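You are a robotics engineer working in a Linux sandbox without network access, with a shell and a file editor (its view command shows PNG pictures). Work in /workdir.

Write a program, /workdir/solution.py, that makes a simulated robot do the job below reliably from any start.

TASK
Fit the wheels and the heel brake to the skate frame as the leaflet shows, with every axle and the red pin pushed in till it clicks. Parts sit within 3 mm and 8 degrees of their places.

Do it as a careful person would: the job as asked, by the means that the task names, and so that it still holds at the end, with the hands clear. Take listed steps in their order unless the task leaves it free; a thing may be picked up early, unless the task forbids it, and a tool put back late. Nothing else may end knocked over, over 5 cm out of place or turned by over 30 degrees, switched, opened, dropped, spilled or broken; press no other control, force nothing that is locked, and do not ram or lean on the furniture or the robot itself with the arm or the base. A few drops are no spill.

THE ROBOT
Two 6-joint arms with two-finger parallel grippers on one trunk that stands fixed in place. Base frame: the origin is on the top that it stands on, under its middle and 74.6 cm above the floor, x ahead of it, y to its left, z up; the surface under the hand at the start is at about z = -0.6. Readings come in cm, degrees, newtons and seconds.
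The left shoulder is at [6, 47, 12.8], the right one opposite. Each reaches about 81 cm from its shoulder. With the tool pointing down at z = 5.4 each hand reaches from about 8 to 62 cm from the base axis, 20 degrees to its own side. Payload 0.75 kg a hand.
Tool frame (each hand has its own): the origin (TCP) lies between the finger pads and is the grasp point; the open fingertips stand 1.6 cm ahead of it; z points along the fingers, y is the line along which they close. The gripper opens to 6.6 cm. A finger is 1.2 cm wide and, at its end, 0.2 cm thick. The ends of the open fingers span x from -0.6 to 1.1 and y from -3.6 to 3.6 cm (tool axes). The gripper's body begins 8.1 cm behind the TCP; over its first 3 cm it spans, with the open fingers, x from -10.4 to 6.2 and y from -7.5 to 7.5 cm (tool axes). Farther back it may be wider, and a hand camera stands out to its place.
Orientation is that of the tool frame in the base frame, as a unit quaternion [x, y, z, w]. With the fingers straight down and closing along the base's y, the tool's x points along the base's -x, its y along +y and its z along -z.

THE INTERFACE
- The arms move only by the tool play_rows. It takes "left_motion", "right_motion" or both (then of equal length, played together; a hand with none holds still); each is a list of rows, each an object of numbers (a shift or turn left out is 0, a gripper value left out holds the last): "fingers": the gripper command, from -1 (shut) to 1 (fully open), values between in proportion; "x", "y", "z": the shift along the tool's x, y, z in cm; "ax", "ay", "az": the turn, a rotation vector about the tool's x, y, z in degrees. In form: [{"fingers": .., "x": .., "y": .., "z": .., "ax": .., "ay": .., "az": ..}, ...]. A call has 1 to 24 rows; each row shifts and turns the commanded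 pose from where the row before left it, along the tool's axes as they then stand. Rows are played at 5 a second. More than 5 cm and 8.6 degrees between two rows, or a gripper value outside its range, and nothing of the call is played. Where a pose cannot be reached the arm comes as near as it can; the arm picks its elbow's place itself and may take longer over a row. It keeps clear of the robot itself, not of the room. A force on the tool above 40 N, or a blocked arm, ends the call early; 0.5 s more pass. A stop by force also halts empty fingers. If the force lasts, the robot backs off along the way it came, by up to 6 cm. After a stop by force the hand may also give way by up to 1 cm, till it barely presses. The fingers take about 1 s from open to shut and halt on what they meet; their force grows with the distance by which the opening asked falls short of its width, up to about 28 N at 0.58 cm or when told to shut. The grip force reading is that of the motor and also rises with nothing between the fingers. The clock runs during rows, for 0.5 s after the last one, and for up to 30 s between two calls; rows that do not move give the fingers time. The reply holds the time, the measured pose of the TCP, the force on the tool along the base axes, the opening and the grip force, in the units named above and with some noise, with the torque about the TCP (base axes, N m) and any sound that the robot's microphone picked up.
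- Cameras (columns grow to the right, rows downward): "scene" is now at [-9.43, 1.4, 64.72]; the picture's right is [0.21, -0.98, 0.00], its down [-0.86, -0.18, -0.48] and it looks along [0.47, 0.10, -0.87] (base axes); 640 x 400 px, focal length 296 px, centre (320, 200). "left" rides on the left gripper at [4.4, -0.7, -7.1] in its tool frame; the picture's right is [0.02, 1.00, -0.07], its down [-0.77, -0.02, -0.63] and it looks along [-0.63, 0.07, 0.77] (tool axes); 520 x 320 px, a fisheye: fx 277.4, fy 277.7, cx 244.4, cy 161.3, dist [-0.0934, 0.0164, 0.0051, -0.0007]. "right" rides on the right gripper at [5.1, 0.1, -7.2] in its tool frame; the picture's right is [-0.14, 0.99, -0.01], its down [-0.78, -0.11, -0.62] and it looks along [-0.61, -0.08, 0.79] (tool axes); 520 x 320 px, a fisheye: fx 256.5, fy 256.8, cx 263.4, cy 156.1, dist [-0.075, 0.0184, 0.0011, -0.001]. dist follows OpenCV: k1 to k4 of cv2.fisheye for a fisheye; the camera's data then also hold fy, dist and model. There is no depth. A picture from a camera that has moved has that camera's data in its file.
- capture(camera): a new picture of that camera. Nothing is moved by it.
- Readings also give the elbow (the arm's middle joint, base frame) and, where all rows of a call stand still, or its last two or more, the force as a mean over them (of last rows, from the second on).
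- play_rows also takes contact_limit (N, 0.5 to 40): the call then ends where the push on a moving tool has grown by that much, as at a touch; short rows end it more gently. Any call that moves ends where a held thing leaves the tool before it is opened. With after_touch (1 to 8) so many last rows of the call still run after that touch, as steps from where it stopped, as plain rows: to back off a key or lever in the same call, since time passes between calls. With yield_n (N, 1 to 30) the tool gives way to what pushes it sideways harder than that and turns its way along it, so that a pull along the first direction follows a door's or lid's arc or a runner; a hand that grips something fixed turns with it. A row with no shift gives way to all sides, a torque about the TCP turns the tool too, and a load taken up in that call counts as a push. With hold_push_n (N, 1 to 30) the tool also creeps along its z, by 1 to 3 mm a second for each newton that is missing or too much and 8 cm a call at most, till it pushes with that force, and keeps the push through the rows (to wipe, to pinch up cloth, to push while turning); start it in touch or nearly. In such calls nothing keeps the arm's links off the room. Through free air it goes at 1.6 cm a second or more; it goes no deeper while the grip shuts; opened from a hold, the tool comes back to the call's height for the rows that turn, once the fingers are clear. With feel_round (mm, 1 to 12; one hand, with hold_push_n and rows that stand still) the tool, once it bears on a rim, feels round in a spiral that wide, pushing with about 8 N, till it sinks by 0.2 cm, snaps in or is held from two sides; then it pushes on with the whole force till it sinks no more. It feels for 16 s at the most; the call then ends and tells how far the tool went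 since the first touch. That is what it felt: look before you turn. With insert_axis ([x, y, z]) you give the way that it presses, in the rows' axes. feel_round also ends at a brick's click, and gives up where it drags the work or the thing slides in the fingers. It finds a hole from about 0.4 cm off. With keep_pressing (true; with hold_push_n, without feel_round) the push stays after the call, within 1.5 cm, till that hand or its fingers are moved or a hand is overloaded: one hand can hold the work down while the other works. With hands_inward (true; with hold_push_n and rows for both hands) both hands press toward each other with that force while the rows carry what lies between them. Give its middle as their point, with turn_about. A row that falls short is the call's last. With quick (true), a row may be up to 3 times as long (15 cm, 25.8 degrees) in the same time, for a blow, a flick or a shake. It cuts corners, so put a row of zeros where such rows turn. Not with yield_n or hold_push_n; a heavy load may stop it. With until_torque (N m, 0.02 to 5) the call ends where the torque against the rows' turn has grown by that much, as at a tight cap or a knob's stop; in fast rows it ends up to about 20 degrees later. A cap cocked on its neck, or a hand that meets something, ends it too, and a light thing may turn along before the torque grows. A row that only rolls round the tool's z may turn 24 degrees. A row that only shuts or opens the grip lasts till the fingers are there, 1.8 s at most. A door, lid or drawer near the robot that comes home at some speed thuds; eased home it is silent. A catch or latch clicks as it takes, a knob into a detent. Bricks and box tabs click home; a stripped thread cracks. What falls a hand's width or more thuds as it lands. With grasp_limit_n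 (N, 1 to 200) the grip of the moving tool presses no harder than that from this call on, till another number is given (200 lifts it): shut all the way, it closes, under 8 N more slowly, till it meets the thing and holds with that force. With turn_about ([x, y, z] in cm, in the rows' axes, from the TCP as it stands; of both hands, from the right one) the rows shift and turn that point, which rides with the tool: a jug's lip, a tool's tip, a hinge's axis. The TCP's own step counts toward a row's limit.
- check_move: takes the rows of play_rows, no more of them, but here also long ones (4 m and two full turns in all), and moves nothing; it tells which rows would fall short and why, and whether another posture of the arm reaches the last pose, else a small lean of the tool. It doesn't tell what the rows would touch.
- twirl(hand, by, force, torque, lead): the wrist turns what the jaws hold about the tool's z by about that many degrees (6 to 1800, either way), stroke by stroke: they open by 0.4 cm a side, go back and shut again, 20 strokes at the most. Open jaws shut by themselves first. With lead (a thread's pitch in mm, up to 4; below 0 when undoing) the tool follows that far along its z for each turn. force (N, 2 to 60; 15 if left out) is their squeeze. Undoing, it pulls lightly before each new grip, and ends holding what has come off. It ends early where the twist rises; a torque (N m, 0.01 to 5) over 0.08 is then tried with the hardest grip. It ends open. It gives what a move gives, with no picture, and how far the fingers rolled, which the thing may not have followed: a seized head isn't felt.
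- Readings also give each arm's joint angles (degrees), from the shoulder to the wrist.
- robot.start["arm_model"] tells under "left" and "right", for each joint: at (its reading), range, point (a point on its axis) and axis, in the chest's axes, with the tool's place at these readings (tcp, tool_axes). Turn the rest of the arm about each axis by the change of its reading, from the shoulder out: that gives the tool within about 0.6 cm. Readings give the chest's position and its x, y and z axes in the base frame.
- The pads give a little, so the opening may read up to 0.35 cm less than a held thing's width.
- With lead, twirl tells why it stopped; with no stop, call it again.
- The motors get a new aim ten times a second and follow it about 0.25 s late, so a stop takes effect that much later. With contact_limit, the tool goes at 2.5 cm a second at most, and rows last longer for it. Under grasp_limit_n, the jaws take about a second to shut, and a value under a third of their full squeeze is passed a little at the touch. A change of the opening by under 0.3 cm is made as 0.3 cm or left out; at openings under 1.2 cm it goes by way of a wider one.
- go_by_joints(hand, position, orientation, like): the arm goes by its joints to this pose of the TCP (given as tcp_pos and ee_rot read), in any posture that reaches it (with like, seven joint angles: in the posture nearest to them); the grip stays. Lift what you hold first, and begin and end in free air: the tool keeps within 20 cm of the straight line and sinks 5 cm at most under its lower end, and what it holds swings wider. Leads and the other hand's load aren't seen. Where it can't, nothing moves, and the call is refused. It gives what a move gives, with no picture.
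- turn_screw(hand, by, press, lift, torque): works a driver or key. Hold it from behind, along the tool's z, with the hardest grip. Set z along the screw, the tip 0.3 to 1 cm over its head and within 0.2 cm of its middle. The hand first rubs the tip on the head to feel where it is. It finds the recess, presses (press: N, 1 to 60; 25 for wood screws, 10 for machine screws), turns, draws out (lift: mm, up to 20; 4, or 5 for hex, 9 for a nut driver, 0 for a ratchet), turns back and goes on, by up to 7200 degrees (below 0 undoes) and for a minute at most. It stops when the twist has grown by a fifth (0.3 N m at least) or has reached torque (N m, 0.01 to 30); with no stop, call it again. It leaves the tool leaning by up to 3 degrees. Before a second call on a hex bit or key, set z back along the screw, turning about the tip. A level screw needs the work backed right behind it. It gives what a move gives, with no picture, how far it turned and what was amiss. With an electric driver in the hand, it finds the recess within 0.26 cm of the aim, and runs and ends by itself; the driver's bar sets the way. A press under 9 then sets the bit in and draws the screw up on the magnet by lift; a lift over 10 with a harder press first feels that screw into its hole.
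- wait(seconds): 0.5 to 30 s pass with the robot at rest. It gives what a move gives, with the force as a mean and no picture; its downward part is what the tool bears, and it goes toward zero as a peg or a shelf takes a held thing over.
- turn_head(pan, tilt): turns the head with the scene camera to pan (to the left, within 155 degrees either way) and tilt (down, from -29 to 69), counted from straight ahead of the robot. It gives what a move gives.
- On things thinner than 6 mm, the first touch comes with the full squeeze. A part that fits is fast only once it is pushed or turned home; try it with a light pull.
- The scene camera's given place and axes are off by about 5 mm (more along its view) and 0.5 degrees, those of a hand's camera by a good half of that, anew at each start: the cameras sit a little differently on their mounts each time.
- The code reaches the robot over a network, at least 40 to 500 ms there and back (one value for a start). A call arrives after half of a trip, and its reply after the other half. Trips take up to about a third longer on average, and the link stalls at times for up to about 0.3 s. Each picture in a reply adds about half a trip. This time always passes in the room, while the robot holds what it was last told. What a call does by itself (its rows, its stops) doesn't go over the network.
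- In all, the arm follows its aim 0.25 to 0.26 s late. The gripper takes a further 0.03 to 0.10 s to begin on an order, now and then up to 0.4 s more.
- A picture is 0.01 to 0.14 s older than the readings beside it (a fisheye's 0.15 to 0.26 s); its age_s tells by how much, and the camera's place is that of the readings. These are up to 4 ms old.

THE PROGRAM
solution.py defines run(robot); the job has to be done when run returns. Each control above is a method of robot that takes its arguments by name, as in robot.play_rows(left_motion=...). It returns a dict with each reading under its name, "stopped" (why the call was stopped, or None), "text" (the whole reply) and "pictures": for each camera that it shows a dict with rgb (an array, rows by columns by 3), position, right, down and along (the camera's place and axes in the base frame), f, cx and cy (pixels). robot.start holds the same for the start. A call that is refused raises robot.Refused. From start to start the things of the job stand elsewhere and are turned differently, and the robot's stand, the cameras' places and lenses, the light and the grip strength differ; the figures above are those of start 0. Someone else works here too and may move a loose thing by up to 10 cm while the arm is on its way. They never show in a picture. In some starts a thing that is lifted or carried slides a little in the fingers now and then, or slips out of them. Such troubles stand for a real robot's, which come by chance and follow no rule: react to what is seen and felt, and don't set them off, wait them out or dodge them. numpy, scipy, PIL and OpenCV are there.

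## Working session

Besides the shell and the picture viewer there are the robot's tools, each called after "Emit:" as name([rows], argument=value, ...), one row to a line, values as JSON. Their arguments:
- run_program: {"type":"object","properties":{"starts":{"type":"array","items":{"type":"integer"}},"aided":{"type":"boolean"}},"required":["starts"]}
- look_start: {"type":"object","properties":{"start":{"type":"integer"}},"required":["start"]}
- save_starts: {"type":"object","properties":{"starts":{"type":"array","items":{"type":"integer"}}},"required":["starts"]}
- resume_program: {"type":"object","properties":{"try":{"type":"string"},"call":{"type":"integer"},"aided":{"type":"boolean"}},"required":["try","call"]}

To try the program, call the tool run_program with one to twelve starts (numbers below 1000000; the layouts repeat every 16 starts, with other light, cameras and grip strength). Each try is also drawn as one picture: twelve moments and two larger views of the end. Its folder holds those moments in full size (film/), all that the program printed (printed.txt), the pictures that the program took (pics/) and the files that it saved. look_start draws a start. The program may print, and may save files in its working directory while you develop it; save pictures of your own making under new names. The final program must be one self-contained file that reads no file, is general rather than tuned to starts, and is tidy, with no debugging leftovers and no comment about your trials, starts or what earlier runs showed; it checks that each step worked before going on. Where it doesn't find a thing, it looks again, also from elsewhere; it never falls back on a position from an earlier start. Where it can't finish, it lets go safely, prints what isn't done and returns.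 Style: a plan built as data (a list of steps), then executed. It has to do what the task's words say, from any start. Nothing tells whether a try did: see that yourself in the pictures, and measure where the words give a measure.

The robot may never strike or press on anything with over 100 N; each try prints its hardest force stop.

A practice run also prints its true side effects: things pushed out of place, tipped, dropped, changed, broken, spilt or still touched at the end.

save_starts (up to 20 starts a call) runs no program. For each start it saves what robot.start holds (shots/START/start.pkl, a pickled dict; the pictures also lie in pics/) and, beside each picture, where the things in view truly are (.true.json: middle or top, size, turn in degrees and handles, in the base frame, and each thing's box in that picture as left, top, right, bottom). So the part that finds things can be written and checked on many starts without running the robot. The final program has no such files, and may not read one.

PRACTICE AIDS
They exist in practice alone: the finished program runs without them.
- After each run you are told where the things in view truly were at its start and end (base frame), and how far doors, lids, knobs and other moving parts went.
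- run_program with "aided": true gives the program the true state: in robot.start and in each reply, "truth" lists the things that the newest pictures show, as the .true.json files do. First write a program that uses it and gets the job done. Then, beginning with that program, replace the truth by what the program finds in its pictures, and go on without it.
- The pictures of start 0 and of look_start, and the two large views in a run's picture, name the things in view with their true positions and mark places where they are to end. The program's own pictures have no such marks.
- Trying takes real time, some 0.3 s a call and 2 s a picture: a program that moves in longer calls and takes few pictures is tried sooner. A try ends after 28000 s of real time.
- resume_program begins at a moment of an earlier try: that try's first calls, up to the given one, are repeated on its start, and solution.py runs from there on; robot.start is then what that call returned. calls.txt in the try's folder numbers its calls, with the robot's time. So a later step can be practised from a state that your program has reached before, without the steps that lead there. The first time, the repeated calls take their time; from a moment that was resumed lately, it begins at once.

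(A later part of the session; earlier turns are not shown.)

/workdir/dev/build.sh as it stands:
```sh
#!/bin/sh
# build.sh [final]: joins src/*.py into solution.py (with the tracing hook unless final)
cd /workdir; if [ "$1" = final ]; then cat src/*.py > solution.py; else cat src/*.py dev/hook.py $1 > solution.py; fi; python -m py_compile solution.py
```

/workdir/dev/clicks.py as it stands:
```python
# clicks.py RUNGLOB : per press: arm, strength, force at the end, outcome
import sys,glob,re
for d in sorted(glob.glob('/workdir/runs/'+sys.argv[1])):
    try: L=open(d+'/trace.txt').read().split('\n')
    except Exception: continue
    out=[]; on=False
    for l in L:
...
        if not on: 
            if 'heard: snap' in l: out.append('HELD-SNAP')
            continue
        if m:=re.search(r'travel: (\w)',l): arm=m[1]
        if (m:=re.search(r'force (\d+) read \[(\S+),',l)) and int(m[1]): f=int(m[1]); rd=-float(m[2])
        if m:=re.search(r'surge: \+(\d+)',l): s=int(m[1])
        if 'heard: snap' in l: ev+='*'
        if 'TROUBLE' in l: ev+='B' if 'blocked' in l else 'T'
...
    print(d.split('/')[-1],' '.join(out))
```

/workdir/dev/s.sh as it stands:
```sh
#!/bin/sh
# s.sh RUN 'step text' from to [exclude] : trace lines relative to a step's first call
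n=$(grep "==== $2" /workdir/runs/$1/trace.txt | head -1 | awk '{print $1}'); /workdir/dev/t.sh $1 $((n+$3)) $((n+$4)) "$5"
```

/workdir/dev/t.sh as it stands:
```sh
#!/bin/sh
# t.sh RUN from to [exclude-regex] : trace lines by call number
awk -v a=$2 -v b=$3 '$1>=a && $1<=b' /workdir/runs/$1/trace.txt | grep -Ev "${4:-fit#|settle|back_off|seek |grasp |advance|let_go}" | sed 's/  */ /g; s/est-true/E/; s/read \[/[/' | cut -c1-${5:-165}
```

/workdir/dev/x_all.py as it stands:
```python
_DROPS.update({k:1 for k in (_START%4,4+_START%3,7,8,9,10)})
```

```bash
cd /workdir && cat src/c_models.py src/e_things.py
```

```text
# ---------------------------------------------------------------- the things
# Each thing has x along the axles, y towards the skate's toe and z up.

AXLE_HEIGHT = 6.57
AXLE_PLACES = (11.7, 3.9, -3.9, -11.7)
FRAME_SIDE = 1.95
HOLDER_SIDE = 2.3
HOLDER_REACH = 6.53
HOLDER_SEAT = shift(0, AXLE_PLACES[3] - HOLDER_REACH, 4.5)
POCKET_FLOOR = 1.56
POCKET_RIM = 3.68
PIN_HEIGHT = 2.72
HEAD_LENGTH = 1.58
PAD_BORE = np.array([1.48, 0, 1.14])


def frame_shape():
    xs, valley, top = (1.54, 1.94), AXLE_HEIGHT - 1.1, AXLE_HEIGHT + 1.1
    wall = plate(xs, [(14.47, 1.95), (14.47, valley), (-14.5, valley), (-15.2, 4.46), (-15.2, 1.95)])
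    wall += join(plate(xs, [(y + 2.82, valley), (y + 1.22, top), (y - 1.22, top), (y - 2.82, valley)])
                 for y in AXLE_PLACES)
    channel = (wall + wall.at(MIRROR_X) + box((-1.54, 1.54), (14.47, -15.2), (1.95, 2.38))).welded()
    holes = join(hole(x, y, AXLE_HEIGHT, 0.44, facing) for y in AXLE_PLACES for x, facing in zip(xs, (-1, 1)))
    heel = box((-1.93, 1.93), (-15.2, -19.44), (1.98, 4.46))
    peg = cone(4.46, 0.4, 5.39, 0.4, (False, False)) + cone(5.39, 0.4, 5.71, 0.18, (False, True))
    board = box((-3.94, 3.94), (16.83, -20.83), (0, 1.26)).painted(WOOD)
    screws = join(hole(1.29, y, x, 0.42, 1).at(UPRIGHT) for x in (-2.98, 2.98) for y in (15.75, -19.76))
    metal = channel + holes + holes.at(MIRROR_X) + heel + peg.at(shift(0, -17.48, 0) @ UPRIGHT)
    return board + screws + metal.painted(PALE)


def wheel_shape(radius, colours):
    angles = np.radians(np.arange(-90, 91, 7.5))
    profile = np.c_[1.19 * np.sin(angles), radius - 1.25 + 1.24 * np.cos(angles), np.sin(angles), np.cos(angles)]
    tyre = join(ring(x, r, normal, False) for x, r, *normal in profile)
    hub = ring(1.18, 2.15, (1, 0)) + ring(1.16, 1.1, (1, 0)) + ring(1.49, 0.39, (1, 0))
    boss = lathed([(x, 0.6) for x in (-1.5, 1.5)]) + lathed([(x, 1.1) for x in (-1.188, 1.188)])
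    solids = lathed(profile[::4, :2] * (0.98, 1)).painted(colours) + lathed([(x, 2.15) for x in (-1.18, 1.18)])
    return solids + boss.painted(PALE | DARK) + tyre + hub + hub.at(MIRROR_X)


def pin_shape(head, shaft, length, colours):
    steel = cone(0, shaft, length - 0.35, shaft, (False, False)) + cone(length - 0.35, shaft, length, shaft / 2, (False, True))
    shape = cone(-HEAD_LENGTH, head, 0, head).painted(colours) + steel.painted(PALE | DARK)
    shape.gleams = True
    return shape


def holder_shape():
    outer, inner, walls = HOLDER_SIDE, 1.55, (POCKET_FLOOR, POCKET_RIM)
    side = box((inner, outer), (-2.25, 2.25), walls) + box((2.0, outer), (2.25, 7.62), (0.93, 3.05))
    end = box((-inner, inner), (1.86, 2.25), walls)
    floor = box((-outer, outer), (-2.25, 2.25), (0, POCKET_FLOOR))
    holes = (hole(outer, HOLDER_REACH, 2.0, 0.48, 1) + hole(2.0, HOLDER_REACH, 2.0, 0.48, -1)
             + hole(outer, 0, PIN_HEIGHT, 0.33, 1) + hole(inner, 0, PIN_HEIGHT, 0.33, -1))
    body = (side + side.at(MIRROR_X) + end + end.at(MIRROR_Y) + floor).welded().painted(BLUE)
    return body + holes + holes.at(MIRROR_X) + hole(POCKET_FLOOR, 0.74, 0, 0.44, 1).at(UPRIGHT)


def pad_shape():
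    bore = hole(*PAD_BORE, 0.38, 1)
    return box((-1.48, 1.48), (-1.78, 1.78), (0, 3.8)) + bore + bore.at(MIRROR_X)


REST_SLOTS = [shift(-1.0, y, 1.18) for y in (8, 4, 0, -4, -8)]
RACK_SLOTS = [shift(x, y, 0.56) for x in (-3.39, 3.39) for y in (-4.6, 4.6)]


def rest_shape():
    grooves = (-10.43, -8, -4, 0, 4, 8, 10.43)
    ridge = join(box((-0.39, 2.41), (a + 0.43, b - 0.43), (1.07, 2.02)) for a, b in zip(grooves, grooves[1:]))
    return (box((-3.5, 3.5), (-10, 10), (0, 1.07)) + ridge).painted(WOOD)


def rack_shape():
    slot = Shape(box((-1.26, 1.26), (-3.44, 3.44), (2.0, 2.5)).samples)
    return box((-5.6, 5.6), (-9, 9), (0, 2.5)).painted(WOOD) + join(slot.at(shift(place[:2, 3], 0)) for place in RACK_SLOTS)


def leaflet_shape():
    corners = [(x + back, y, z) for x, z in ((0, 0.3), (15.0, 26.3)) for y in (-21, 21) for back in (0, 0.2)]
    return polyhedron(corners).painted(~(GREEN | DARK))


def finger_shape():
    """One finger in the tool frame, its inner face at y = 0; only its outline counts as edges."""
    tip = [(x, y, 1.68) for x in (0.79, -0.21) for y in (0.01, 0.19)]
    blade = polyhedron(tip + [(2.0, 0.59, -4), (-2.29, 0.59, -4), (1.91, 2.71, -4), (-2.29, 2.71, -4)])
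    (_, _, z), (nx, ny, nz), _ = blade.samples.transpose(1, 2, 0)
    outline = (z > -3.5) & (((nx < -0.5) & (ny < -0.5)) | ((nx > 0.5) & (ny > 0.4)) | (nz > 0.6))
    knuckle = [(x, y, z) for y in (0.7, 3.2) for x, z in ((2.0, -3.7), (-2.29, -4), (2.0, -8), (-3.7, -8))]
    return Shape(blade.samples[outline], blade.solids + [Solid(knuckle)])


FINGER = finger_shape()


def fingers(gap):
    one = FINGER.at(shift(0, gap / 2, 0))
    return one + one.at(MIRROR_Y)



# ---------------------------------------------------------------- what is known of each thing

DOWN = turn(180 * Y)
FINGERTIP = np.array([0.3, 0, 1.4])
HALF_TURNS = [SAME, turn(180 * Z)]
ROLLS = [turn(angle * X) for angle in range(0, 360, 10)]
ON_EACH_FACE = [turn(vector) for vector in (ORIGIN, 90 * X, 180 * Y, 90 * Y, -90 * Y, -90 * X)]


class Thing:
    """A shape and its pose on whatever bears it.

    Its postures are the ways it can lie on a table, the usual one first. Its nests are the places on
    other things that it may fall into. In them, some share of it may seem sunk into the other thing.
    """

    postures = [SAME]
    lookalikes = [SAME]
    contents = ()
    viewed_from = 27
    most_sunk = 0.22
    bearer = local = last_seen = None
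    seen_close = fallen = False

    def __init__(self, name, shape):
        self.name, self.shape, self.nests = name, shape, []

    @property
    def pose(self):
        return self.bearer.pose @ self.local

    @property
    def middle(self):
        return carry(self.pose, self.shape.middle)

    @property
    def found(self):
        return self.bearer is not None and (not isinstance(self.bearer, Thing) or self.bearer.found)

    def whole(self):
        """The shape to look for."""
        return self.shape

    def put(self, frame, bearer=None):
        self.bearer = bearer or self.bearer
        self.local = inv(self.bearer.pose) @ frame

    def lose(self):
        if self.found:
            self.last_seen, self.fallen = self.middle, isinstance(self, Part)
        self.bearer, self.seen_close = None, False

    def nest_poses(self):
        return [bearer.pose @ nest for bearer, nest in self.nests if bearer.found]

    def height(self, frame, level):
        return carry(frame, self.shape.corners)[:, 2].min() - level

    def lying(self, frame, level):
        """The pose, raised or lowered till the thing rests at that level."""
        return shift(-self.height(frame, level) * Z) @ frame

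    @staticmethod
    def tilt(frame, posture):
        return angle_between(frame[2, :3], posture[2, :3])

    def lies_flat(self, level):
        return (min(self.tilt(self.pose, posture) for posture in self.postures) < 2.5
                and abs(self.height(self.pose, level)) < 0.6)

    def alike(self, frame):
        """The poses that are easily taken for this one."""
        return [frame @ shift(self.shape.middle) @ other @ shift(-self.shape.middle) for other in self.lookalikes]

    def marked(self, view, frame, screen):
        """What speaks for a pose in a picture, besides its edges and colours."""
        return 0

    def sights(self):
        """The lines of sight that tell most of how it lies."""
        return []


class Frame(Thing):
    lookalikes = HALF_TURNS


class Stand(Thing):
    """A thing with parts in its slots."""

    lookalikes = HALF_TURNS

    def __init__(self, name, shape, slots, parts):
        super().__init__(name, shape)
        self.parts = parts
        for index, part in enumerate(parts):
            part.nests = [(self, part.lying(slot, slot[2, 3])) for slot in slots]
            part.bearer, part.local = part.nests[index]

    @property
    def contents(self):
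        return [part for part in self.parts if part.bearer is self]

    def whole(self):
        colours = np.bitwise_or.reduce([solid.colours for part in self.parts for solid in part.shape.solids])
        return self.shape + join(part.shape.at(part.local) for part in self.contents).painted(colours)

    def places(self, part):
        return [self.pose @ nest for bearer, nest in part.nests if bearer is self]

    def sort(self, view):
        """Tells by their colours which part is in which slot."""
        shares = [[view.coloured(part.shape, place) for place in self.places(part)] for part in self.contents]
        for part, index in zip(self.contents, linear_sum_assignment(shares, maximize=True)[1]):
            part.put(self.places(part)[index])


class Grip:
    """The tool's pose on a part, the part's width there, and how much less this grip is liked."""

    spare = 1.6
    sink = None

    def __init__(self, point, yaw, pitch, width, cost=0, posture=SAME):
        self.pose = shift(point) @ posture @ turn(yaw * Z) @ turn(-pitch * Y) @ DOWN @ shift(-FINGERTIP)
        self.width, self.cost = width, cost


class BossGrip(Grip):
    """For a wheel that lies flat, too wide for the fingers: they rest on its bearing and pinch the boss."""

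    spare = 0.9
    sink = X

    def __init__(self, yaw, pitch):
        super().__init__((-1.95, 0, 0.005 * -abs(pitch)), yaw, pitch, 1.2, 14 - 0.1 * abs(pitch))


class Part(Thing):
    """A thing to fit. It comes to its seat along its way: through free air, then through tight places.

    Both are given as distances from the seat. Its twins are the turns that leave it the same.
    """

    way = -Z
    twins = [SAME]
    viewed_from = 20
    clicks = False

    @property
    def unit(self):
        """What to look for to find it: its stand, or itself."""
        return self.bearer if isinstance(self.bearer, Stand) else self

    def sights(self):
        return [side * self.pose[:3, 0] - 1.1 * Z for side in (-1, 1)]


class Wheel(Part):
    postures = [UPRIGHT, SAME]
    most_sunk = 0.4
    twins = [roll @ half for roll in ROLLS for half in HALF_TURNS]
    grips = [Grip((0, 0, 2.2), 90, 0, 2.38)]
    grips += [BossGrip(yaw, side * pitch) for yaw, side in ((0, 1), (180, -1)) for pitch in (50, 62, 74)]
    free, tight = (6.0, 2.4), (1.2, 0)

    def __init__(self, name, colours, radius):
        super().__init__(name, wheel_shape(radius, colours))


class Pin(Part):
    postures = [turn(5 * Y)]
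    way = X
    twins = ROLLS
    clicks = True
    presses = [roll @ Grip((-2.2, 0, -0.15), 0, pitch, 0).pose for roll in ROLLS for pitch in (30, 45)]

    def __init__(self, name, colours, head, shaft, length):
        super().__init__(name, pin_shape(head, shaft, length, colours))
        self.head = Shape(solids=self.shape.solids[:1])
        self.grips = [Grip((-back, 0, -0.1), 0, pitch, 2 * head, cost) for back, pitch, cost in
                      ((0.8, -35, 4), (0.8, -18, 3.5), (1.2, 0, 3), (1.05, 12, 1.5), (1.0, 25, 0), (1.0, 35, 0.3), (1.0, 45, 1))]
        self.free, self.tight = (length + 2, length + 0.4), (length - 0.7, length - 1.6)

    def sights(self):
        return [side * np.cross(self.pose[:3, 0], Z) - 1.5 * Z for side in (-1, 1)]

    def marked(self, view, frame, screen):
        """How well the head shows."""
        return 0.5 * (view.coloured(self.head, frame, screen) - 0.7)


class Holder(Part):
    postures = ON_EACH_FACE[:5]
    lookalikes = [SAME, turn(180 * Y)]
    grips = [Grip((0, 0.8, 2.1), yaw, pitch, 4.6, cost)
             for yaw, cost in ((90, 0), (-90, 4)) for pitch in range(0, 360, 10)]
    grips += [Grip((1.7 * side, 0.8, 1.84), yaw, pitch, 3.68, 0, turn(90 * side * Y))
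              for side in (-1, 1) for yaw in (-90, 90) for pitch in (-45, -30, 30, 45)]
    grips += [Grip((0.01 * pitch * side, 0, 2.9), 90 - 90 * side, pitch, 4.5, 1)
              for side in (-1, 1) for pitch in (-40, -30, 35, 45, 55)]
    free, tight = (5.6, 2.7), (1.7, 0.6, 0)


class Pad(Part):
    postures = ON_EACH_FACE
    twins = HALF_TURNS
    lookalikes = [face @ turn(yaw * Z) for face in ON_EACH_FACE for yaw in (0, 90)]
    grips = [Grip((0, 0, 3.05 if abs(pitch) < 70 else 1.6), yaw, pitch, 3.02 if yaw else 3.6, 2 * (pitch % 90 == 60))
             for yaw in (0, 90) for pitch in range(-150, 151, 15)]
    grips += [Grip((0, 0, 1.9), yaw, pitch, 3.8, 1, turn(90 * X)) for yaw in (0, 180) for pitch in range(0, 180, 30)]
    free, tight = (4.0, 2.6), (1.5, 0.15)

    def marked(self, view, frame, screen):
        """How well the bore stands out from the face round it."""
        facing = unit(carry(inv(frame), view.eye) - self.shape.middle)[0]
        mouth = PAD_BORE * (np.sign(facing), 1, 1)
        inner, outer = (view.sample(view.grey, view.project(carry(frame, mouth + radius * spokes(16)))) for radius in (0.2, 0.7))
        contrast = norm(inner - outer.mean()) / 4 / (outer.std() + 0.5)
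        return 0.08 * np.clip(contrast - 1, 0, 3) * (abs(facing) > 0.015 * norm(view.eye - frame[:3, 3]))


def make_rack():
    wheels = [Wheel(*data) for data in [("white wheel", PALE, 3.6), ("orange wheel", ORANGE | GOLD | RED, 3.8)] * 2]
    return Stand("wheel rack", rack_shape(), RACK_SLOTS, wheels)


def make_rest():
    pins = [Pin("gold axle", GOLD | ORANGE, 0.78, 0.37, 4.12) for _ in range(3)]
    pins += [Pin("black axle", DARK, 0.78, 0.37, 4.84), Pin("red pin", RED | ORANGE, 0.67, 0.25, 4.84)]
    return Stand("axle rest", rest_shape(), REST_SLOTS, pins)
```

```bash
cd /workdir && for r in runs/02[5689]_start*; do n=$(grep "==== brake holder" $r/trace.txt | head -1 | awk '{print $1}'); m=$(grep "==== black" $r/trace.txt | head -1 | awk '{print $1}'); echo $r $(awk -v a=$n -v b=$m '$1>=a && $1<=b' $r/trace.txt | grep "check:" | sed 's/.*at //' | awk '$3<2.7 && $3>-0.5 && $2>-1 && $2<1 {printf "[%s %s %s r%s] ", $1,$2,$3,$13}' | cut -c1-170); done
```

```text
runs/025_start12 [-0.01 -0.01 1.77 r-0.03] [0.03 0.08 0.74 r-0.07] [-0.01 0.08 0.09 r-0.10]
runs/025_start13 [0.01 0.02 1.78 r-0.04] [0.01 0.10 0.69 r-0.10] [0.01 0.10 0.11 r-0.13]
runs/025_start15 [-0.00 -0.02 2.56 r0.37] [-0.04 -0.01 1.88 r0.41] [0.01 0.03 0.87 r0.39] [-0.00 0.10 0.57 r0.39] [0.03 0.10 0.24 r0.39]
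runs/025_start6 [0.05 0.11 1.79 r-0.14] [0.06 0.11 0.80 r-0.16] [-0.02 0.08 -0.02 r-0.11]
runs/026_start0 [0.02 -0.08 2.65 r3.99] [0.05 -0.04 1.97 r4.04] [-0.03 -0.05 1.63 r4.04] [-0.01 0.05 0.83 r4.05] [0.01 0.06 0.17 r4.12]
runs/026_start10
runs/026_start11 [0.06 -0.09 2.66 r0.15] [0.05 0.05 1.87 r0.12] [-0.01 0.03 0.79 r0.18] [-0.05 0.10 0.15 r0.22]
runs/026_start2 [0.03 0.03 1.70 r0.20] [0.03 0.07 0.57 r0.15] [0.02 0.08 0.02 r0.18]
runs/026_start3 [-0.01 -0.14 2.30 r-1.84] [0.01 0.01 1.48 r-3.12] [-0.00 0.09 0.75 r-3.22] [-0.02 0.04 0.00 r-3.13]
runs/026_start4 [0.03 -0.04 2.64 r-1.73] [0.05 0.01 1.74 r-1.68] [0.03 0.05 0.61 r-1.75] [0.04 0.05 0.08 r-1.73]
runs/026_start5 [0.05 0.07 1.85 r0.21] [0.01 0.07 0.63 r0.21] [0.05 0.16 0.27 r0.27] [0.03 0.09 -0.07 r0.32]
runs/026_start7 [-0.06 -0.01 1.70 r0.09] [-0.02 0.02 0.87 r0.15] [0.01 0.02 0.57 r0.15] [-0.04 0.05 0.14 r0.13]
runs/026_start8 [0.07 -0.00 1.73 r0.13] [0.03 0.09 0.58 r0.12] [0.04 0.10 0.07 r0.14]
runs/028_start1 [0.11 0.05 2.55 r0.46] [0.04 0.08 1.88 r0.45] [0.01 0.21 0.92 r0.45] [-0.04 0.08 0.75 r0.39] [0.01 0.17 0.33 r0.46] [-0.05 0.08 -0.04 r0.51]
runs/028_start10 [0.06 0.05 2.69 r-0.17] [-0.06 0.01 1.75 r-0.18] [0.03 0.04 0.71 r-0.26] [0.02 0.07 0.20 r-0.19]
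runs/028_start14 [-0.05 0.11 1.93 r-0.46] [-0.04 0.16 0.87 r-0.48] [-0.03 0.07 0.63 r-0.52] [-0.04 0.08 0.23 r-0.50]
runs/028_start9 [0.15 -0.01 2.69 r-0.18] [0.01 -0.01 1.74 r-0.22] [-0.02 0.04 0.64 r-0.30] [-0.00 0.05 0.11 r-0.22]
runs/029_start32 [0.02 -0.00 2.55 r0.05] [0.03 0.01 1.87 r0.02] [0.01 0.06 0.79 r0.03] [0.04 0.06 0.20 r0.05]
runs/029_start33 [-0.05 0.07 2.67 r0.29] [0.05 0.16 1.68 r0.22] [0.01 0.07 0.49 r0.28] [0.03 0.13 0.05 r0.32]
runs/029_start34 [-0.02 0.04 1.73 r0.16] [0.01 0.03 0.68 r0.14] [-0.05 0.03 0.13 r0.19]
runs/029_start35 [-0.03 -0.03 2.40 r0.08] [0.17 0.33 1.93 r-3.45] [0.22 0.36 1.83 r-7.51] [0.23 0.52 1.39 r-17.18] [0.29 0.49 1.60 r-23.53] [-0.06 0.02 1.51 r-0.06] [0.02 0.09 0.60 r-0.08
runs/029_start36 [0.11 0.06 2.65 r0.52] [0.22 0.05 2.19 r0.27] [0.20 0.08 1.96 r-2.19] [0.09 -0.03 1.89 r-5.17] [-0.04 0.03 0.88 r-5.48] [-0.01 0.07 0.70 r-5.46] [0.03 0.10 0.19 r-5.44]
runs/029_start37 [0.04 0.00 2.66 r-0.03] [-0.04 0.08 1.54 r0.01] [-0.04 0.06 0.50 r0.03] [-0.03 0.06 -0.01 r0.03]
runs/029_start38 [-0.06 0.05 1.74 r-0.42] [-0.01 0.06 0.60 r-0.45] [-0.04 0.03 -0.03 r-0.43]
runs/029_start39 [-0.05 -0.01 1.71 r0.15] [-0.05 0.04 0.70 r0.19] [-0.04 0.03 0.01 r0.13]
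```

```bash
cd /workdir && dev/build.sh dev/x_all.py; dev/s.sh 027_start10 'gold axle through wheel 2' 0 110 'fit#|settle|back_off|seek |grasp |let_go|agreed|sight|locate' | cut -c1-150 | head -90
```

```text
 274 inspect: at 0.02 -0.04 0.00 -0.01 0.13 0.41 E 0.81 -0.13 0.20 yaw 0.2 tilt 90/90
 274 carry_out ======== gold axle through wheel 2 t=589 cpu=69
 274 choose: cost 7 right [ 23.7 -26.6 1.3] tilt pick 26 place 25 width 1.6 to [29.3 4.7 6. ] up [ 0. -0. 1.]
 276 travel: left q [ 14 -18 103 -1 96 2] at [25.8 51.3 24.9]
 277 travel: right q [ 79 -10 134 -32 52 94] at [ 18.5 -26.9 8.1]
 283 set_gap: 0.00 -> 1.47 (27 N)
 284 slide: miss -0.10 -0.03 0.15 force 0 [0.1, -0.46, -4.76]
 285 check: at -11.33 -29.69 -0.46 0.35 0.42 -6.66 | hand 0.07 0.00 -0.02 -0.03 0.76 -0.06 gap 1.47 E 1.22 -0.07 0.05 yaw 0.1 tilt 90/90
 285 FORCED DROP row 4 of 42
 287 set_gap: 0.00 -> 0.00 (19 N)
 287 TROUBLE forced drop
 289 slide: miss -0.29 0.07 0.19 force 0 [0.7, -0.7, -3.67]
 290 travel: right q [ 52 2 108 0 80 -33] at [ 22.2 -26.8 13.5]
 293 travel: right q [ 24 -12 104 12 91 -52] at [ 24.8 -34. 22.2]
 294 choose: cost 11 right [ 22.9 -27. 1.1] tilt pick 13 place 12 width 1.6 to [29.3 4.7 6. ] up [ 0. -0. 1.]
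 296 travel: right q [ 67 -6 127 -15 56 70] at [ 19.1 -27. 8.2]
 305 set_gap: 0.00 -> 1.47 (27 N)
 306 slide: miss -0.16 0.09 0.09 force 0 [-0.06, -0.31, -4.79]
 307 check: at -12.24 -29.72 -0.61 -2.62 0.18 -5.33 | hand 0.01 0.01 -0.04 -0.06 0.00 -0.36 gap 1.47 E 1.22 -0.15 0.11 yaw 0.5 tilt 90/90
 309 travel: right q [ 77 46 58 -12 71 69] at [21.7 3.5 6.9]
 310 check: at -6.72 0.32 -0.31 -0.48 0.58 0.87 | hand 0.00 -0.00 -0.03 -0.03 0.18 -0.15 gap 1.47 E 0.98 -0.12 0.13 yaw 1.7 tilt 89/90
 314 check: at -4.37 -0.01 0.04 0.18 0.01 -0.27 | hand -0.01 0.00 -0.01 -0.01 0.31 -0.08 gap 1.47 E 0.95 -0.12 0.10 yaw -0.5 tilt 90/90
 316 advance [3.42]
 317 slide: miss -0.15 0.02 -0.05 force 0 [-3.75, -10.12, -1.68]
 318 check: at -3.60 0.01 -0.06 0.22 0.54 -0.25 | hand -0.02 -0.01 0.02 0.03 0.70 0.18 gap 1.47 E 1.01 -0.08 0.10 yaw -0.5 tilt 90/90
 318 advance [2.52]
 319 slide: miss -0.25 0.03 -0.08 force 0 [-3.15, -8.02, -1.06]
 320 check: at -2.78 0.00 -0.11 -0.24 0.60 -0.26 | hand -0.03 -0.01 0.03 0.08 1.03 0.34 gap 1.47 E 1.03 -0.03 0.05 yaw -0.5 tilt 90/90
 321 slide: miss 0.20 -0.05 -0.11 force 1 [1.64, 7.87, -0.9]
 322 check: at -2.34 -0.04 -0.12 -0.03 0.32 -0.15 | hand -0.04 -0.01 0.04 0.08 1.29 0.36 gap 1.47 E 1.06 -0.10 0.05 yaw -2.4 tilt 91/90
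 323 slide: miss -0.20 0.02 -0.14 force 0 [-4.12, -11.45, -1.38]
 324 slide: miss 0.15 -0.03 -0.13 force 2 [-5.49, -9.77, -2.36]
 325 slide: miss 0.07 -0.06 -0.11 force 2 [-5.63, -10.01, -2.65]
 326 slide: miss 0.09 -0.04 -0.09 force 2 [-5.87, -10.29, -2.68]
 327 slide: miss -0.01 -0.03 -0.00 force 0 [-0.3, -1.74, -0.5]
 327 push: left 0.23 strength 13
 329 slide: miss -0.07 0.08 -0.32 force 0 [1.44, 3.19, -2.87]
 331 inspect: at -0.32 -0.08 -0.22 -0.01 0.74 -0.25 E 0.95 -0.14 -0.05 yaw -6.4 tilt 92/90
 331 press_home []
 333 travel: right q [ 2 -20 103 1 95 0] at [ 26.1 -46. 25.3]
 335 travel: left q [ -79 38 77 34 69 -103] at [24.9 3.6 7.3]
 337 set_gap: 0.00 -> 0.00 (22 N)
 340 slide: miss 0.01 -0.01 0.04 force 0 [-0.32, -2.79, -3.3]
 341 slide: miss -0.27 0.04 -0.07 force 0 [-0.06, -4.68, -1.0]
 342 slide: miss -0.48 -0.06 -0.02 force 2 [-5.85, 5.42, -0.49]
 343 slide: miss -0.48 -0.06 -0.01 force 5 [-8.48, 1.8, 0.76]
 344 slide: miss -0.50 -0.03 -0.01 force 7 [-11.41, 4.08, -0.02]
 345 slide: miss -0.47 -0.11 0.03 force 10 [-10.05, -11.21, -1.41]
 346 slide: miss -0.53 -0.13 -0.04 force 12 [-14.58, -4.49, 1.6]
 347 slide: miss -0.49 -0.10 -0.09 force 14 [-15.85, -4.25, 0.2]
 348 surge: +1 [-14.85, -8.58, -0.19]
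 349 slide: miss -0.49 0.11 -0.24 force 14 [-17.72, 2.94, -0.93]
 350 surge: +4 [-19.64, 4.26, -0.86]
 351 slide: miss -0.50 -0.02 -0.02 force 14 [-18.83, 4.22, -0.27]
 352 !! stopped in row 4 (left hand): the arm was blocked (hand on something outside); the commanded pose is now the measured one
 352 TROUBLE stopped in row 4 (left hand): the arm was blocked (hand on something outside); the commanded pose is now the measured one
 353 slide: miss 0.11 0.04 0.09 force 0 [0.83, -1.2, 2.76]
 355 inspect: at -0.13 -0.01 -0.05 0.00 1.42 -0.05 E 0.83 -0.09 0.20 yaw -0.2 tilt 90/91
 357 slide: miss 0.10 0.11 -0.15 force 0 [0.26, 0.46, -3.95]
 357 press_home []
 359 travel: left q [ 13 -19 103 -2 96 2] at [25.7 51.1 25.1]
 361 travel: right q [ 80 46 65 -33 63 82] at [24.8 4. 6.6]
 363 set_gap: 0.00 -> 0.00 (19 N)
 365 slide: miss -0.20 0.22 0.13 force 0 [-2.91, -6.07, -0.25]
 366 slide: miss -0.49 0.34 0.06 force 0 [-4.06, -7.84, 0.23]
 367 slide: miss -0.48 0.34 0.17 force 2 [-7.2, -7.49, 0.44]
 368 slide: miss -0.47 0.41 0.10 force 5 [-5.01, 8.24, -0.77]
 369 slide: miss -0.50 0.28 0.05 force 8 [-9.48, 0.96, -1.35]
 370 slide: miss -0.47 0.37 0.04 force 10 [-11.37, 4.91, -1.31]
 371 slide: miss -0.51 0.24 0.01 force 13 [-14.64, 0.37, -1.89]
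 372 slide: miss -0.47 0.31 0.00 force 13 [-14.35, 8.2, -0.97]
 373 !! stopped in row 3 (right hand): the arm was blocked (hand on something outside); the commanded pose is now the measured one
 373 TROUBLE stopped in row 3 (right hand): the arm was blocked (hand on something outside); the commanded pose is now the measured one
 374 slide: miss 0.18 0.22 0.41 force 0 [3.0, 10.9, -1.22]
 376 inspect: at -0.08 0.03 -0.07 0.00 1.22 -0.22 E 0.91 -0.06 0.19 yaw -0.4 tilt 90/91
 378 slide: miss 0.11 0.13 0.35 force 0 [0.85, 3.14, -3.69]
 378 press_home []
 379 travel: right q [ 78 39 74 -32 49 88] at [25.2 4. 7.6]
 381 set_gap: 0.00 -> 0.00 (21 N)
```

Emit:
run_program(starts=[1,10,40,43], aided=true)

```text
start 1: the program ran to its end; ended at 2483 s after 959 calls; force stops 0; side effects: none; picture: runs/030_start1/film.png
truly, at the start (base frame, cm): white wheel middle [34.8, 31.4, 3.3], turned 58.0 degrees; orange wheel middle [29.0, 35.0, 3.6], turned 58.0 degrees; orange wheel middle [39.7, 39.2, 3.6], turned -122.0 degrees; white wheel middle [33.9, 42.8, 3.3], turned 58.0 degrees; brake holder middle [36.0, -21.9, 1.0], turned -100.0 degrees; brake pad middle [47.1, -17.1, 1.1], turned -69.0 degrees; gold axle middle [24.4, -21.0, 1.2], turned -118.0 degrees; gold axle middle [22.5, -24.6, 1.2], turned -118.0 degrees; gold axle middle [20.6, -28.1, 1.2], turned -118.0 degrees; black axle middle [19.0, -31.8, 1.2], turned -118.0 degrees; red pin middle [17.2, -35.3, 1.1], turned -118.0 degrees; skate leaflet middle [60.2, 7.9, 12.4], turned -81.0 degrees; axle rest middle [20.4, -28.0, 0.2], turned -118.0 degrees; wheel rack middle [34.4, 37.1, 0.5], turned -122.0 degrees
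truly, at the end (base frame, cm): white wheel middle [37.7, 19.7, 5.8], turned -99.0 degrees; orange wheel middle [36.5, 12.0, 5.8], turned -99.0 degrees; orange wheel middle [35.4, 4.3, 5.8], turned 82.0 degrees; white wheel middle [34.2, -3.4, 5.8], turned -98.0 degrees; brake holder middle [33.6, -7.2, 5.6], turned -99.0 degrees; brake pad middle [33.1, -9.9, 7.3], turned 81.0 degrees; gold axle middle [37.0, 19.8, 5.8], turned -99.0 degrees; gold axle middle [35.8, 12.1, 5.8], turned -99.0 degrees; gold axle middle [34.6, 4.4, 5.8], turned -99.0 degrees; black axle middle [33.4, -3.3, 5.8], turned -99.0 degrees; red pin middle [17.1, -29.3, 3.6], turned -117.0 degrees; wheel rack middle [34.2, 37.2, 0.5], turned -123.0 degrees; axle rest middle [20.2, -28.4, 0.2], turned -118.0 degrees
Done: white wheel into place 4
orange wheel into place 3: forced drop; trying again
orange wheel into place 3: stopped in row 5 (left hand): the held thing left the tool; the commanded pose is now the measured one; trying again
Done: orange wheel into place 3
Done: orange wheel into place 2
Done: white wheel into place 1
Done: gold axle through wheel 1
gold axle through wheel 2: forced drop; trying again
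Done: gold axle through wheel 2
Done: gold axle through wheel 3
brake holder onto the heel: forced drop; trying again
Done: brake holder onto the heel
black axle through the holder and wheel 4: forced drop; trying again
Done: black axle through the holder and wheel 4
brake pad into the holder: forced drop; trying again
Done: brake pad into the holder
red pin through the holder and the pad: forced drop; trying again
red pin through the holder and the pad: no hand can take the red pin to its place; trying again
red pin through the holder and the pad: no hand can take the red pin to its place; trying again
red pin through the holder and the pad: no hand can take the red pin to its place; trying again
red pin through the holder and the pad: no hand can take the red pin to its place; trying again
red pin through the holder and the pad: no hand can take the red pin to its place; trying again
Stopped: no hand can take the red pin to its place. Not done: red pin through the holder and the pad

start 10: the program ran to its end; ended at 1954 s after 850 calls; force stops 0; side effects: none; picture: runs/030_start10/film.png
truly, at the start (base frame, cm): white wheel middle [32.9, 31.2, 3.4], turned 115.0 degrees; orange wheel middle [26.8, 28.3, 3.6], turned 115.0 degrees; orange wheel middle [29.1, 39.5, 3.6], turned 115.0 degrees; white wheel middle [22.9, 36.8, 3.4], turned 115.0 degrees; brake holder middle [39.0, -24.6, 1.0], turned -60.0 degrees; brake pad middle [52.1, -29.2, 1.1], turned -92.0 degrees; gold axle middle [23.5, -22.6, 1.2], turned -85.0 degrees; gold axle middle [23.8, -26.5, 1.2], turned -85.0 degrees; gold axle middle [24.2, -30.5, 1.2], turned -85.0 degrees; black axle middle [24.8, -34.5, 1.2], turned -85.0 degrees; red pin middle [25.2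, -38.5, 1.1], turned -85.0 degrees; axle rest middle [23.9, -30.6, 0.2], turned -85.0 degrees; wheel rack middle [27.9, 34.0, 0.5], turned -65.0 degrees; skate leaflet middle [62.9, 3.1, 12.4], turned -65.0 degrees
truly, at the end (base frame, cm): white wheel middle [29.0, 12.6, 5.8], turned 101.0 degrees; orange wheel middle [31.8, -2.8, 5.8], turned 101.0 degrees; orange wheel middle [30.4, 4.9, 5.8], turned 101.0 degrees; white wheel middle [33.3, -10.4, 5.8], turned 101.0 degrees; brake holder middle [34.0, -14.2, 5.6], turned -79.0 degrees; brake pad middle [34.5, -16.9, 7.3], turned -79.0 degrees; gold axle middle [28.3, 12.5, 5.8], turned -79.0 degrees; gold axle middle [29.7, 4.8, 5.8], turned -79.0 degrees; gold axle middle [31.1, -2.9, 5.8], turned -79.0 degrees; black axle middle [32.5, -10.6, 5.8], turned -79.0 degrees; red pin middle [33.8, -17.0, 6.4], turned -78.0 degrees; axle rest middle [23.8, -31.1, 0.2], turned -87.0 degrees; wheel rack middle [27.7, 33.9, 0.5], turned -65.0 degrees
Done: white wheel into place 4
Done: orange wheel into place 3
orange wheel into place 2: forced drop; trying again
Done: orange wheel into place 2
Done: white wheel into place 1
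Done: gold axle through wheel 1
gold axle through wheel 2: forced drop; trying again
gold axle through wheel 2: the gold axle hasn't clicked; trying again
gold axle through wheel 2: the gold axle hasn't clicked; trying again
gold axle through wheel 2: the left arm fell short; trying again
gold axle through wheel 2: the left arm fell short; trying again
gold axle through wheel 2: the gold axle hasn't clicked; trying again
Done: gold axle through wheel 2
Done: gold axle through wheel 3
brake holder onto the heel: forced drop; trying again
Done: brake holder onto the heel
black axle through the holder and wheel 4: forced drop; trying again
Done: black axle through the holder and wheel 4
brake pad into the holder: forced drop; trying again
Done: brake pad into the holder
red pin through the holder and the pad: forced drop; trying again
Done: red pin through the holder and the pad

start 40: the program ran to its end; ended at 927 s after 380 calls; force stops 0; side effects: none; picture: runs/030_start40/film.png
truly, at the start (base frame, cm): white wheel middle [41.4, 31.6, 3.2], turned 79.0 degrees; orange wheel middle [34.7, 32.7, 3.5], turned 79.0 degrees; orange wheel middle [43.0, 40.6, 3.5], turned 79.0 degrees; white wheel middle [36.4, 41.9, 3.2], turned 79.0 degrees; brake holder middle [35.3, -29.9, 0.9], turned -106.0 degrees; brake pad middle [55.0, -27.1, 1.0], turned -101.0 degrees; gold axle middle [10.6, -15.2, 1.1], turned -78.0 degrees; gold axle middle [11.5, -19.1, 1.1], turned -78.0 degrees; gold axle middle [12.4, -23.0, 1.1], turned -78.0 degrees; black axle middle [13.6, -26.8, 1.1], turned -78.0 degrees; red pin middle [14.4, -30.7, 1.0], turned -78.0 degrees; skate leaflet middle [61.0, 3.2, 12.3], turned -104.0 degrees; axle rest middle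 [12.1, -23.0, 0.1], turned -78.0 degrees; wheel rack middle [38.9, 36.8, 0.4], turned -101.0 degrees
truly, at the end (base frame, cm): white wheel middle [32.2, -8.1, 5.6], turned -93.0 degrees; orange wheel middle [32.6, -0.4, 5.6], turned 87.0 degrees; orange wheel middle [33.1, 7.4, 5.7], turned -93.0 degrees; white wheel middle [33.5, 15.2, 5.6], turned -93.0 degrees; brake holder middle [35.3, -29.9, 0.9], turned -106.0 degrees; brake pad middle [55.0, -27.1, 1.0], turned -101.0 degrees; gold axle middle [32.8, 15.2, 5.7], turned -93.0 degrees; gold axle middle [8.8, -1.6, -0.3], turned 79.0 degrees; gold axle middle [12.4, -23.1, 1.1], turned -78.0 degrees; black axle middle [13.6, -26.9, 1.1], turned -78.0 degrees; red pin middle [14.5, -30.8, 1.0], turned -78.0 degrees; wheel rack middle [38.5, 36.8, 0.4], turned -100.0 degrees; axle rest middle [12.2, -23.1, 0.1], turned -78.0 degrees
white wheel into place 4: stopped in row 13 (left hand): the held thing left the tool; the commanded pose is now the measured one; trying again
Done: white wheel into place 4
Done: orange wheel into place 3
Done: orange wheel into place 2
Done: white wheel into place 1
Done: gold axle through wheel 1
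gold axle through wheel 2: forced drop; trying again
Stopped: can't find the gold axle. Not done: gold axle through wheel 2; gold axle through wheel 3; brake holder onto the heel; black axle through the holder and wheel 4; brake pad into the holder; red pin through the holder and the pad

start 43: the program ran to its end; ended at 1628 s after 730 calls; force stops 1, the hardest at 53 N; side effects: sk pad on the floor; picture: runs/030_start43/film.png
truly, at the start (base frame, cm): white wheel middle [27.4, 44.0, 3.2], turned 101.0 degrees; orange wheel middle [20.7, 42.6, 3.4], turned 101.0 degrees; orange wheel middle [25.6, 53.0, 3.4], turned 101.0 degrees; white wheel middle [18.9, 51.7, 3.2], turned 101.0 degrees; brake holder middle [37.8, -21.2, 0.9], turned -113.0 degrees; brake pad middle [61.2, -12.5, 0.9], turned -109.0 degrees; gold axle middle [16.3, -3.0, 1.0], turned -47.0 degrees; gold axle middle [19.0, -5.9, 1.0], turned -47.0 degrees; gold axle middle [21.7, -8.9, 1.0], turned -47.0 degrees; black axle middle [24.7, -11.5, 1.0], turned -47.0 degrees; red pin middle [27.5, -14.4, 0.9], turned -47.0 degrees; axle rest middle [21.6, -9.0, 0.1], turned -47.0 degrees; skate leaflet middle [52.1, 12.9, 12.3], turned -91.0 degrees; wheel rack middle [23.1, 47.9, 0.3], turned -79.0 degrees
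truly, at the end (base frame, cm): white wheel middle [33.8, 4.3, 5.6], turned 94.0 degrees; orange wheel middle [33.2, 12.0, 5.6], turned 94.0 degrees; orange wheel middle [32.7, 19.8, 5.6], turned -85.0 degrees; white wheel middle [32.1, 27.6, 5.6], turned -86.0 degrees; brake holder middle [34.1, 0.4, 5.4], turned -86.0 degrees; gold axle middle [31.3, 27.5, 5.6], turned -86.0 degrees; gold axle middle [31.9, 19.8, 5.6], turned -86.0 degrees; gold axle middle [32.5, 12.0, 5.6], turned -86.0 degrees; black axle middle [33.1, 4.2, 5.6], turned -86.0 degrees; red pin middle [27.7, -14.6, 0.9], turned -46.0 degrees; wheel rack middle [24.9, 48.3, 0.3], turned -78.0 degrees
Done: white wheel into place 4
Done: orange wheel into place 3
Done: orange wheel into place 2
white wheel into place 1: forced drop; trying again
white wheel into place 1: stopped in row 14 (left hand): the held thing left the tool; the commanded pose is now the measured one; trying again
white wheel into place 1: stopped in row 4 (left hand): the force on the tool passed its limit at 53 N; trying again
Done: white wheel into place 1
Done: gold axle through wheel 1
gold axle through wheel 2: forced drop; trying again
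Done: gold axle through wheel 2
Done: gold axle through wheel 3
brake holder onto the heel: forced drop; trying again
Done: brake holder onto the heel
black axle through the holder and wheel 4: forced drop; trying again
Done: black axle through the holder and wheel 4
brake pad into the holder: forced drop; trying again
Stopped: can't find the brake pad. Not done: brake pad into the holder; red pin through the holder and the pad
```

```bash
cd /workdir && X='fit#|settle|back_off|seek |grasp |let_go|agreed|sight|locate|check|advance|force [0-9] |set_gap'; dev/s.sh 028_start10 'gold axle through wheel 2' 20 60 "$X" | cut -c1-130 | head -22; echo; dev/s.sh 030_start10 'gold axle through wheel 2' 55 200 "$X" | cut -c1-130 | grep -v TROUBLE.stopped | head -64; python dev/clicks.py 'runs/02[5689]*' | tail -30
```

```text
 253 push: left 0.45 strength 13
 257 inspect: at -0.47 0.04 -0.15 0.00 0.28 -0.14 E 1.00 0.00 0.03 yaw 0.7 tilt 91/90
 257 press_home []
 259 travel: right q [ 2 -19 102 1 95 0] at [ 26.3 -45.8 25.4]
 261 travel: left q [ -79 39 76 34 69 -103] at [24.8 3.6 6.9]
 274 slide: miss -0.49 -0.05 -0.04 force 10 [-13.39, 1.12, 0.71]
 275 slide: miss -0.50 -0.10 -0.01 force 13 [-16.05, 3.35, 0.4]
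 276 slide: miss -0.47 -0.03 -0.11 force 14 [-18.13, 0.58, 0.08]
 277 surge: +1 [-18.11, 0.69, 0.14]
 278 slide: miss -0.51 -0.08 -0.14 force 14 [-14.43, -9.52, -1.9]

 325 push: left 0.35 strength 13
 329 inspect: at -0.46 -0.04 -0.21 -0.01 0.69 -0.15 E 1.06 -0.09 -0.06 yaw -1.3 tilt 92/90
 329 press_home []
 331 travel: right q [ 2 -20 103 1 96 0] at [ 25.9 -45.8 25.4]
 333 travel: left q [ -79 38 76 34 69 -103] at [24.8 3.5 7.4]
 346 slide: miss -0.47 -0.16 0.02 force 10 [-12.08, -5.86, 0.8]
 347 slide: miss -0.48 0.03 -0.29 force 13 [-14.41, -6.6, -1.1]
 348 slide: miss -0.48 0.20 -0.31 force 14 [-18.95, 3.77, -1.47]
 349 surge: +1 [-18.75, 2.03, -1.35]
 350 slide: miss -0.52 0.13 -0.19 force 14 [-17.67, 1.53, -0.48]
 351 surge: +4 [-19.5, 1.61, -0.28]
 352 slide: miss -0.51 0.03 -0.21 force 14 [-17.08, -0.59, 0.24]
 353 !! stopped in row 4 (left hand): the arm was blocked (hand on something outside); the commanded pose is now the measured one
 356 inspect: at -0.14 0.00 -0.04 -0.00 1.29 0.05 E 0.87 -0.04 0.08 yaw -0.1 tilt 90/91
 358 press_home []
 360 travel: left q [ 13 -19 103 -2 96 1] at [25.7 51.2 24.8]
 362 travel: right q [ 79 46 64 -33 62 82] at [25.3 3.9 6.6]
 372 slide: miss -0.48 0.15 0.00 force 10 [-13.19, -4.41, 1.13]
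 373 slide: miss -0.51 0.19 0.04 force 13 [-16.07, -7.89, 0.09]
 374 slide: miss -0.47 0.26 0.04 force 13 [-15.99, -5.36, 0.83]
 375 !! stopped in row 3 (right hand): the arm was blocked (hand on something outside); the commanded pose is now the measured one
 378 inspect: at -0.08 0.02 -0.07 0.00 1.36 -0.23 E 0.92 -0.03 0.08 yaw 0.6 tilt 90/91
 380 press_home []
 381 travel: right q [ 1 -20 103 2 95 -1] at [ 26.2 -46.2 25.2]
 382 !! left hand out of reach, approached as far as the arm can: row 8 (row 8: the arm can't take that pose from this posture; sh
 382 TROUBLE the left arm fell short
 383 TROUBLE the left arm doesn't reach that far
 383 press_home []
 384 !! left hand out of reach, approached as far as the arm can: row 3 (row 3: the arm can't take that pose from this posture; sh
 384 TROUBLE the left arm fell short
 385 TROUBLE the left arm doesn't reach that far
 385 press_home []
 387 travel: left q [ -78 33 86 38 57 -112] at [25.3 3.9 6.9]
 397 slide: miss -0.49 -0.04 -0.10 force 10 [-14.23, 4.23, 0.01]
 398 slide: miss -0.51 -0.07 -0.12 force 13 [-16.01, -1.77, -1.25]
 399 slide: miss -0.47 -0.14 0.09 force 14 [-15.0, -8.51, -2.1]
 400 !! stopped in row 3 (left hand): the arm was blocked (hand on something outside); the commanded pose is now the measured one
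 403 inspect: at -0.06 -0.01 -0.08 0.00 0.68 -0.22 E 0.94 -0.04 0.08 yaw -0.4 tilt 90/90
 405 press_home []
 407 travel: left q [ 13 -19 103 -2 95 0] at [26. 51. 25.1]
 409 travel: right q [ 78 39 74 -34 49 89] at [25. 4.3 8. ]
 419 slide: miss -0.48 0.17 -0.14 force 10 [-12.39, -2.35, -1.32]
 420 slide: miss -0.48 0.16 -0.15 force 13 [-16.08, -8.83, -0.08]
 421 slide: miss -0.49 0.16 -0.16 force 14 [-14.39, 2.33, -2.13]
 422 !! heard: snap | stopped in row 3 (right hand): the arm was blocked (hand on something outside); the commanded pose is now th
 425 inspect: at 0.03 0.02 0.01 -0.00 0.31 0.36 E 0.93 0.02 0.10 yaw 0.2 tilt 90/90
 425 carry_out ======== gold axle through wheel 3 t=946 cpu=116
 425 choose: cost 7 right [ 24. -30.5 1.2] tilt pick 25 place 25 width 1.6 to [30.8 -2.9 5.9] up [0. 0. 1.]
 427 travel: right q [ 75 -19 141 -30 51 89] at [ 18.6 -30.8 7.7]
 441 travel: right q [ 78 30 88 -29 55 81] at [23.3 -4.4 7.4]
```

```bash
cd /workdir && cat dev/clicks.py; python dev/clicks.py '02[5689]*' | tail -30;  python dev/clicks.py '030*'
```

```text
# clicks.py RUNGLOB : per press: arm, strength, force at the end, outcome
import sys,glob,re
for d in sorted(glob.glob('/workdir/runs/'+sys.argv[1])):
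    try: L=open(d+'/trace.txt').read().split('\n')
    except Exception: continue
    out=[]; on=False
    for l in L:
        if 'press_home' in l: on=True; f=s=0; ev=st=''; rd=0
        if not on: 
            if 'heard: snap' in l: out.append('HELD-SNAP')
            continue
        if m:=re.search(r'travel: (\w)',l): arm=m[1]
        if (m:=re.search(r'force (\d+) read \[(\S+),',l)) and int(m[1]): f=int(m[1]); rd=-float(m[2])
        if m:=re.search(r'surge: \+(\d+)',l): s=int(m[1])
        if 'heard: snap' in l: ev+='*'
        if 'TROUBLE' in l: ev+='B' if 'blocked' in l else 'T'
        if m:=re.search(r'push: left (\S+) strength (\d+)',l): st=m[2]
        if m:=re.search(r'inspect: at (\S+)',l): out.append('%s%s:%d%s(%.0f)%s'%(arm,st,f,'+%d'%s if s else '',rd,ev)); on=False
    print(d.split('/')[-1],' '.join(out))
025_start12 l15:15+2(19)* r14:14+4(14)* r17:17(20)* r21:18(18)* r28:20(28)*
025_start13 l26:8(11)* l20:13(19)* l16:16+4(18)* r13:13+2(15)* r16:16+2(22)*
025_start15 l35:13(18)* l25:18(21)* l19:15(18)* l15:15+2(18)* r14:14+1(14)*
025_start6 l33:15(18)* l24:15(21)* l18:15(17)* l15:15+3(18)* r14:14+1(18)*
026_start0 l22:8(12)* l17:17(19)* l:14+3(16)*B r15:13(17)* r18:13(15)*
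026_start10 l16:13(14)* l:14+4(18)B r13:13+4(17)* r16:13(18)*
026_start11 l29:12(20)* l21:12(15)* l17:15(21)* l14:10(14)* r15:12(17)*
026_start2 l24:12(15)* l18:15(19)* l15:15(15)* r15:15+5(18)* r18:15(15)*
026_start3 l34:8(14)* l24:18(24)* l19:15(16)* l15:15(18)* r:14+6(20)B*
026_start4 l17:17(21)* l14:14(16)* r15:15(21)* r19:18(24)* r23:17(25)*
026_start5 l29:13(18)* l21:13(17)* l17:13(17)* l14:14+6(19)* r15:15+5(16)*
026_start7 l32:13(19)* l23:13(18)* l18:15(15)* l15:15+5(17)* r14:13(18)*
026_start8 l21:18(24)* l16:16(17)* l14:14(14)* r15:13(16)* r19:18(25)*
028_start1 l28:17(25)* l21:17(21)* l16:16+1(20)* l14:14+1(16)* r15:15(18)*
028_start10 l16:13(16)* l:14+4(17)*B r16:13(17)* r20:20(23)* r26:18(20)*
028_start14 l27:15(20)* l20:15(19)* l16:16+4(19)* l14:14+1(16)* r16:16+2(16)*
028_start9 l15:15+2(16)* r14:14(20)* r17:12(15)* r22:18(19)* r29:15(20)*
029_start32 l22:13(15)* r17:12(15)* r14:13(16)* r15:15+2(17)* r18:15(20)*
029_start33 l28:15(19)* l21:20(25)* l17:17(20)* l14:13(17)* r15:15+5(17)*
029_start34 l24:7(11)* l18:15(16)* l15:15+3(17)* r15:15+5(19)* r18:18+5(18)*
029_start35 l34:15(21)* l24:15(18)* l19:15(17)* l15:15(17)* r14:14+6(18)*
029_start36 l17:15(17)* l14:14+3(16)* r15:15(17)* r19:13(15)* r24:18(25)*
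029_start37 l29:10(17)* l21:15(22)* l17:15(18)* l14:14(16)* r15:15(18)*
029_start38 l33:13(21)* l24:13(15)* l18:12(16)* l15:12(14)* r14:14+4(17)*
029_start39 l33:10(16)* l23:18(23)* l18:12(15)* l15:10(11)* r14:14+3(17)*
030_start1 l28:15(22)* l21:15(19)* l16:16+1(21)* l14:14+4(15)*
030_start10 l16:13(15)* l:14+4(17)B r:13(16)B l:14(15)B r:14(14)*B r16:13(14)* r20:20(24)* r26:15(20)*
030_start40 l21:10(12)*
030_start43 l29:15(22)* l21:12(18)* l17:17(23)* l14:14+4(14)*
```

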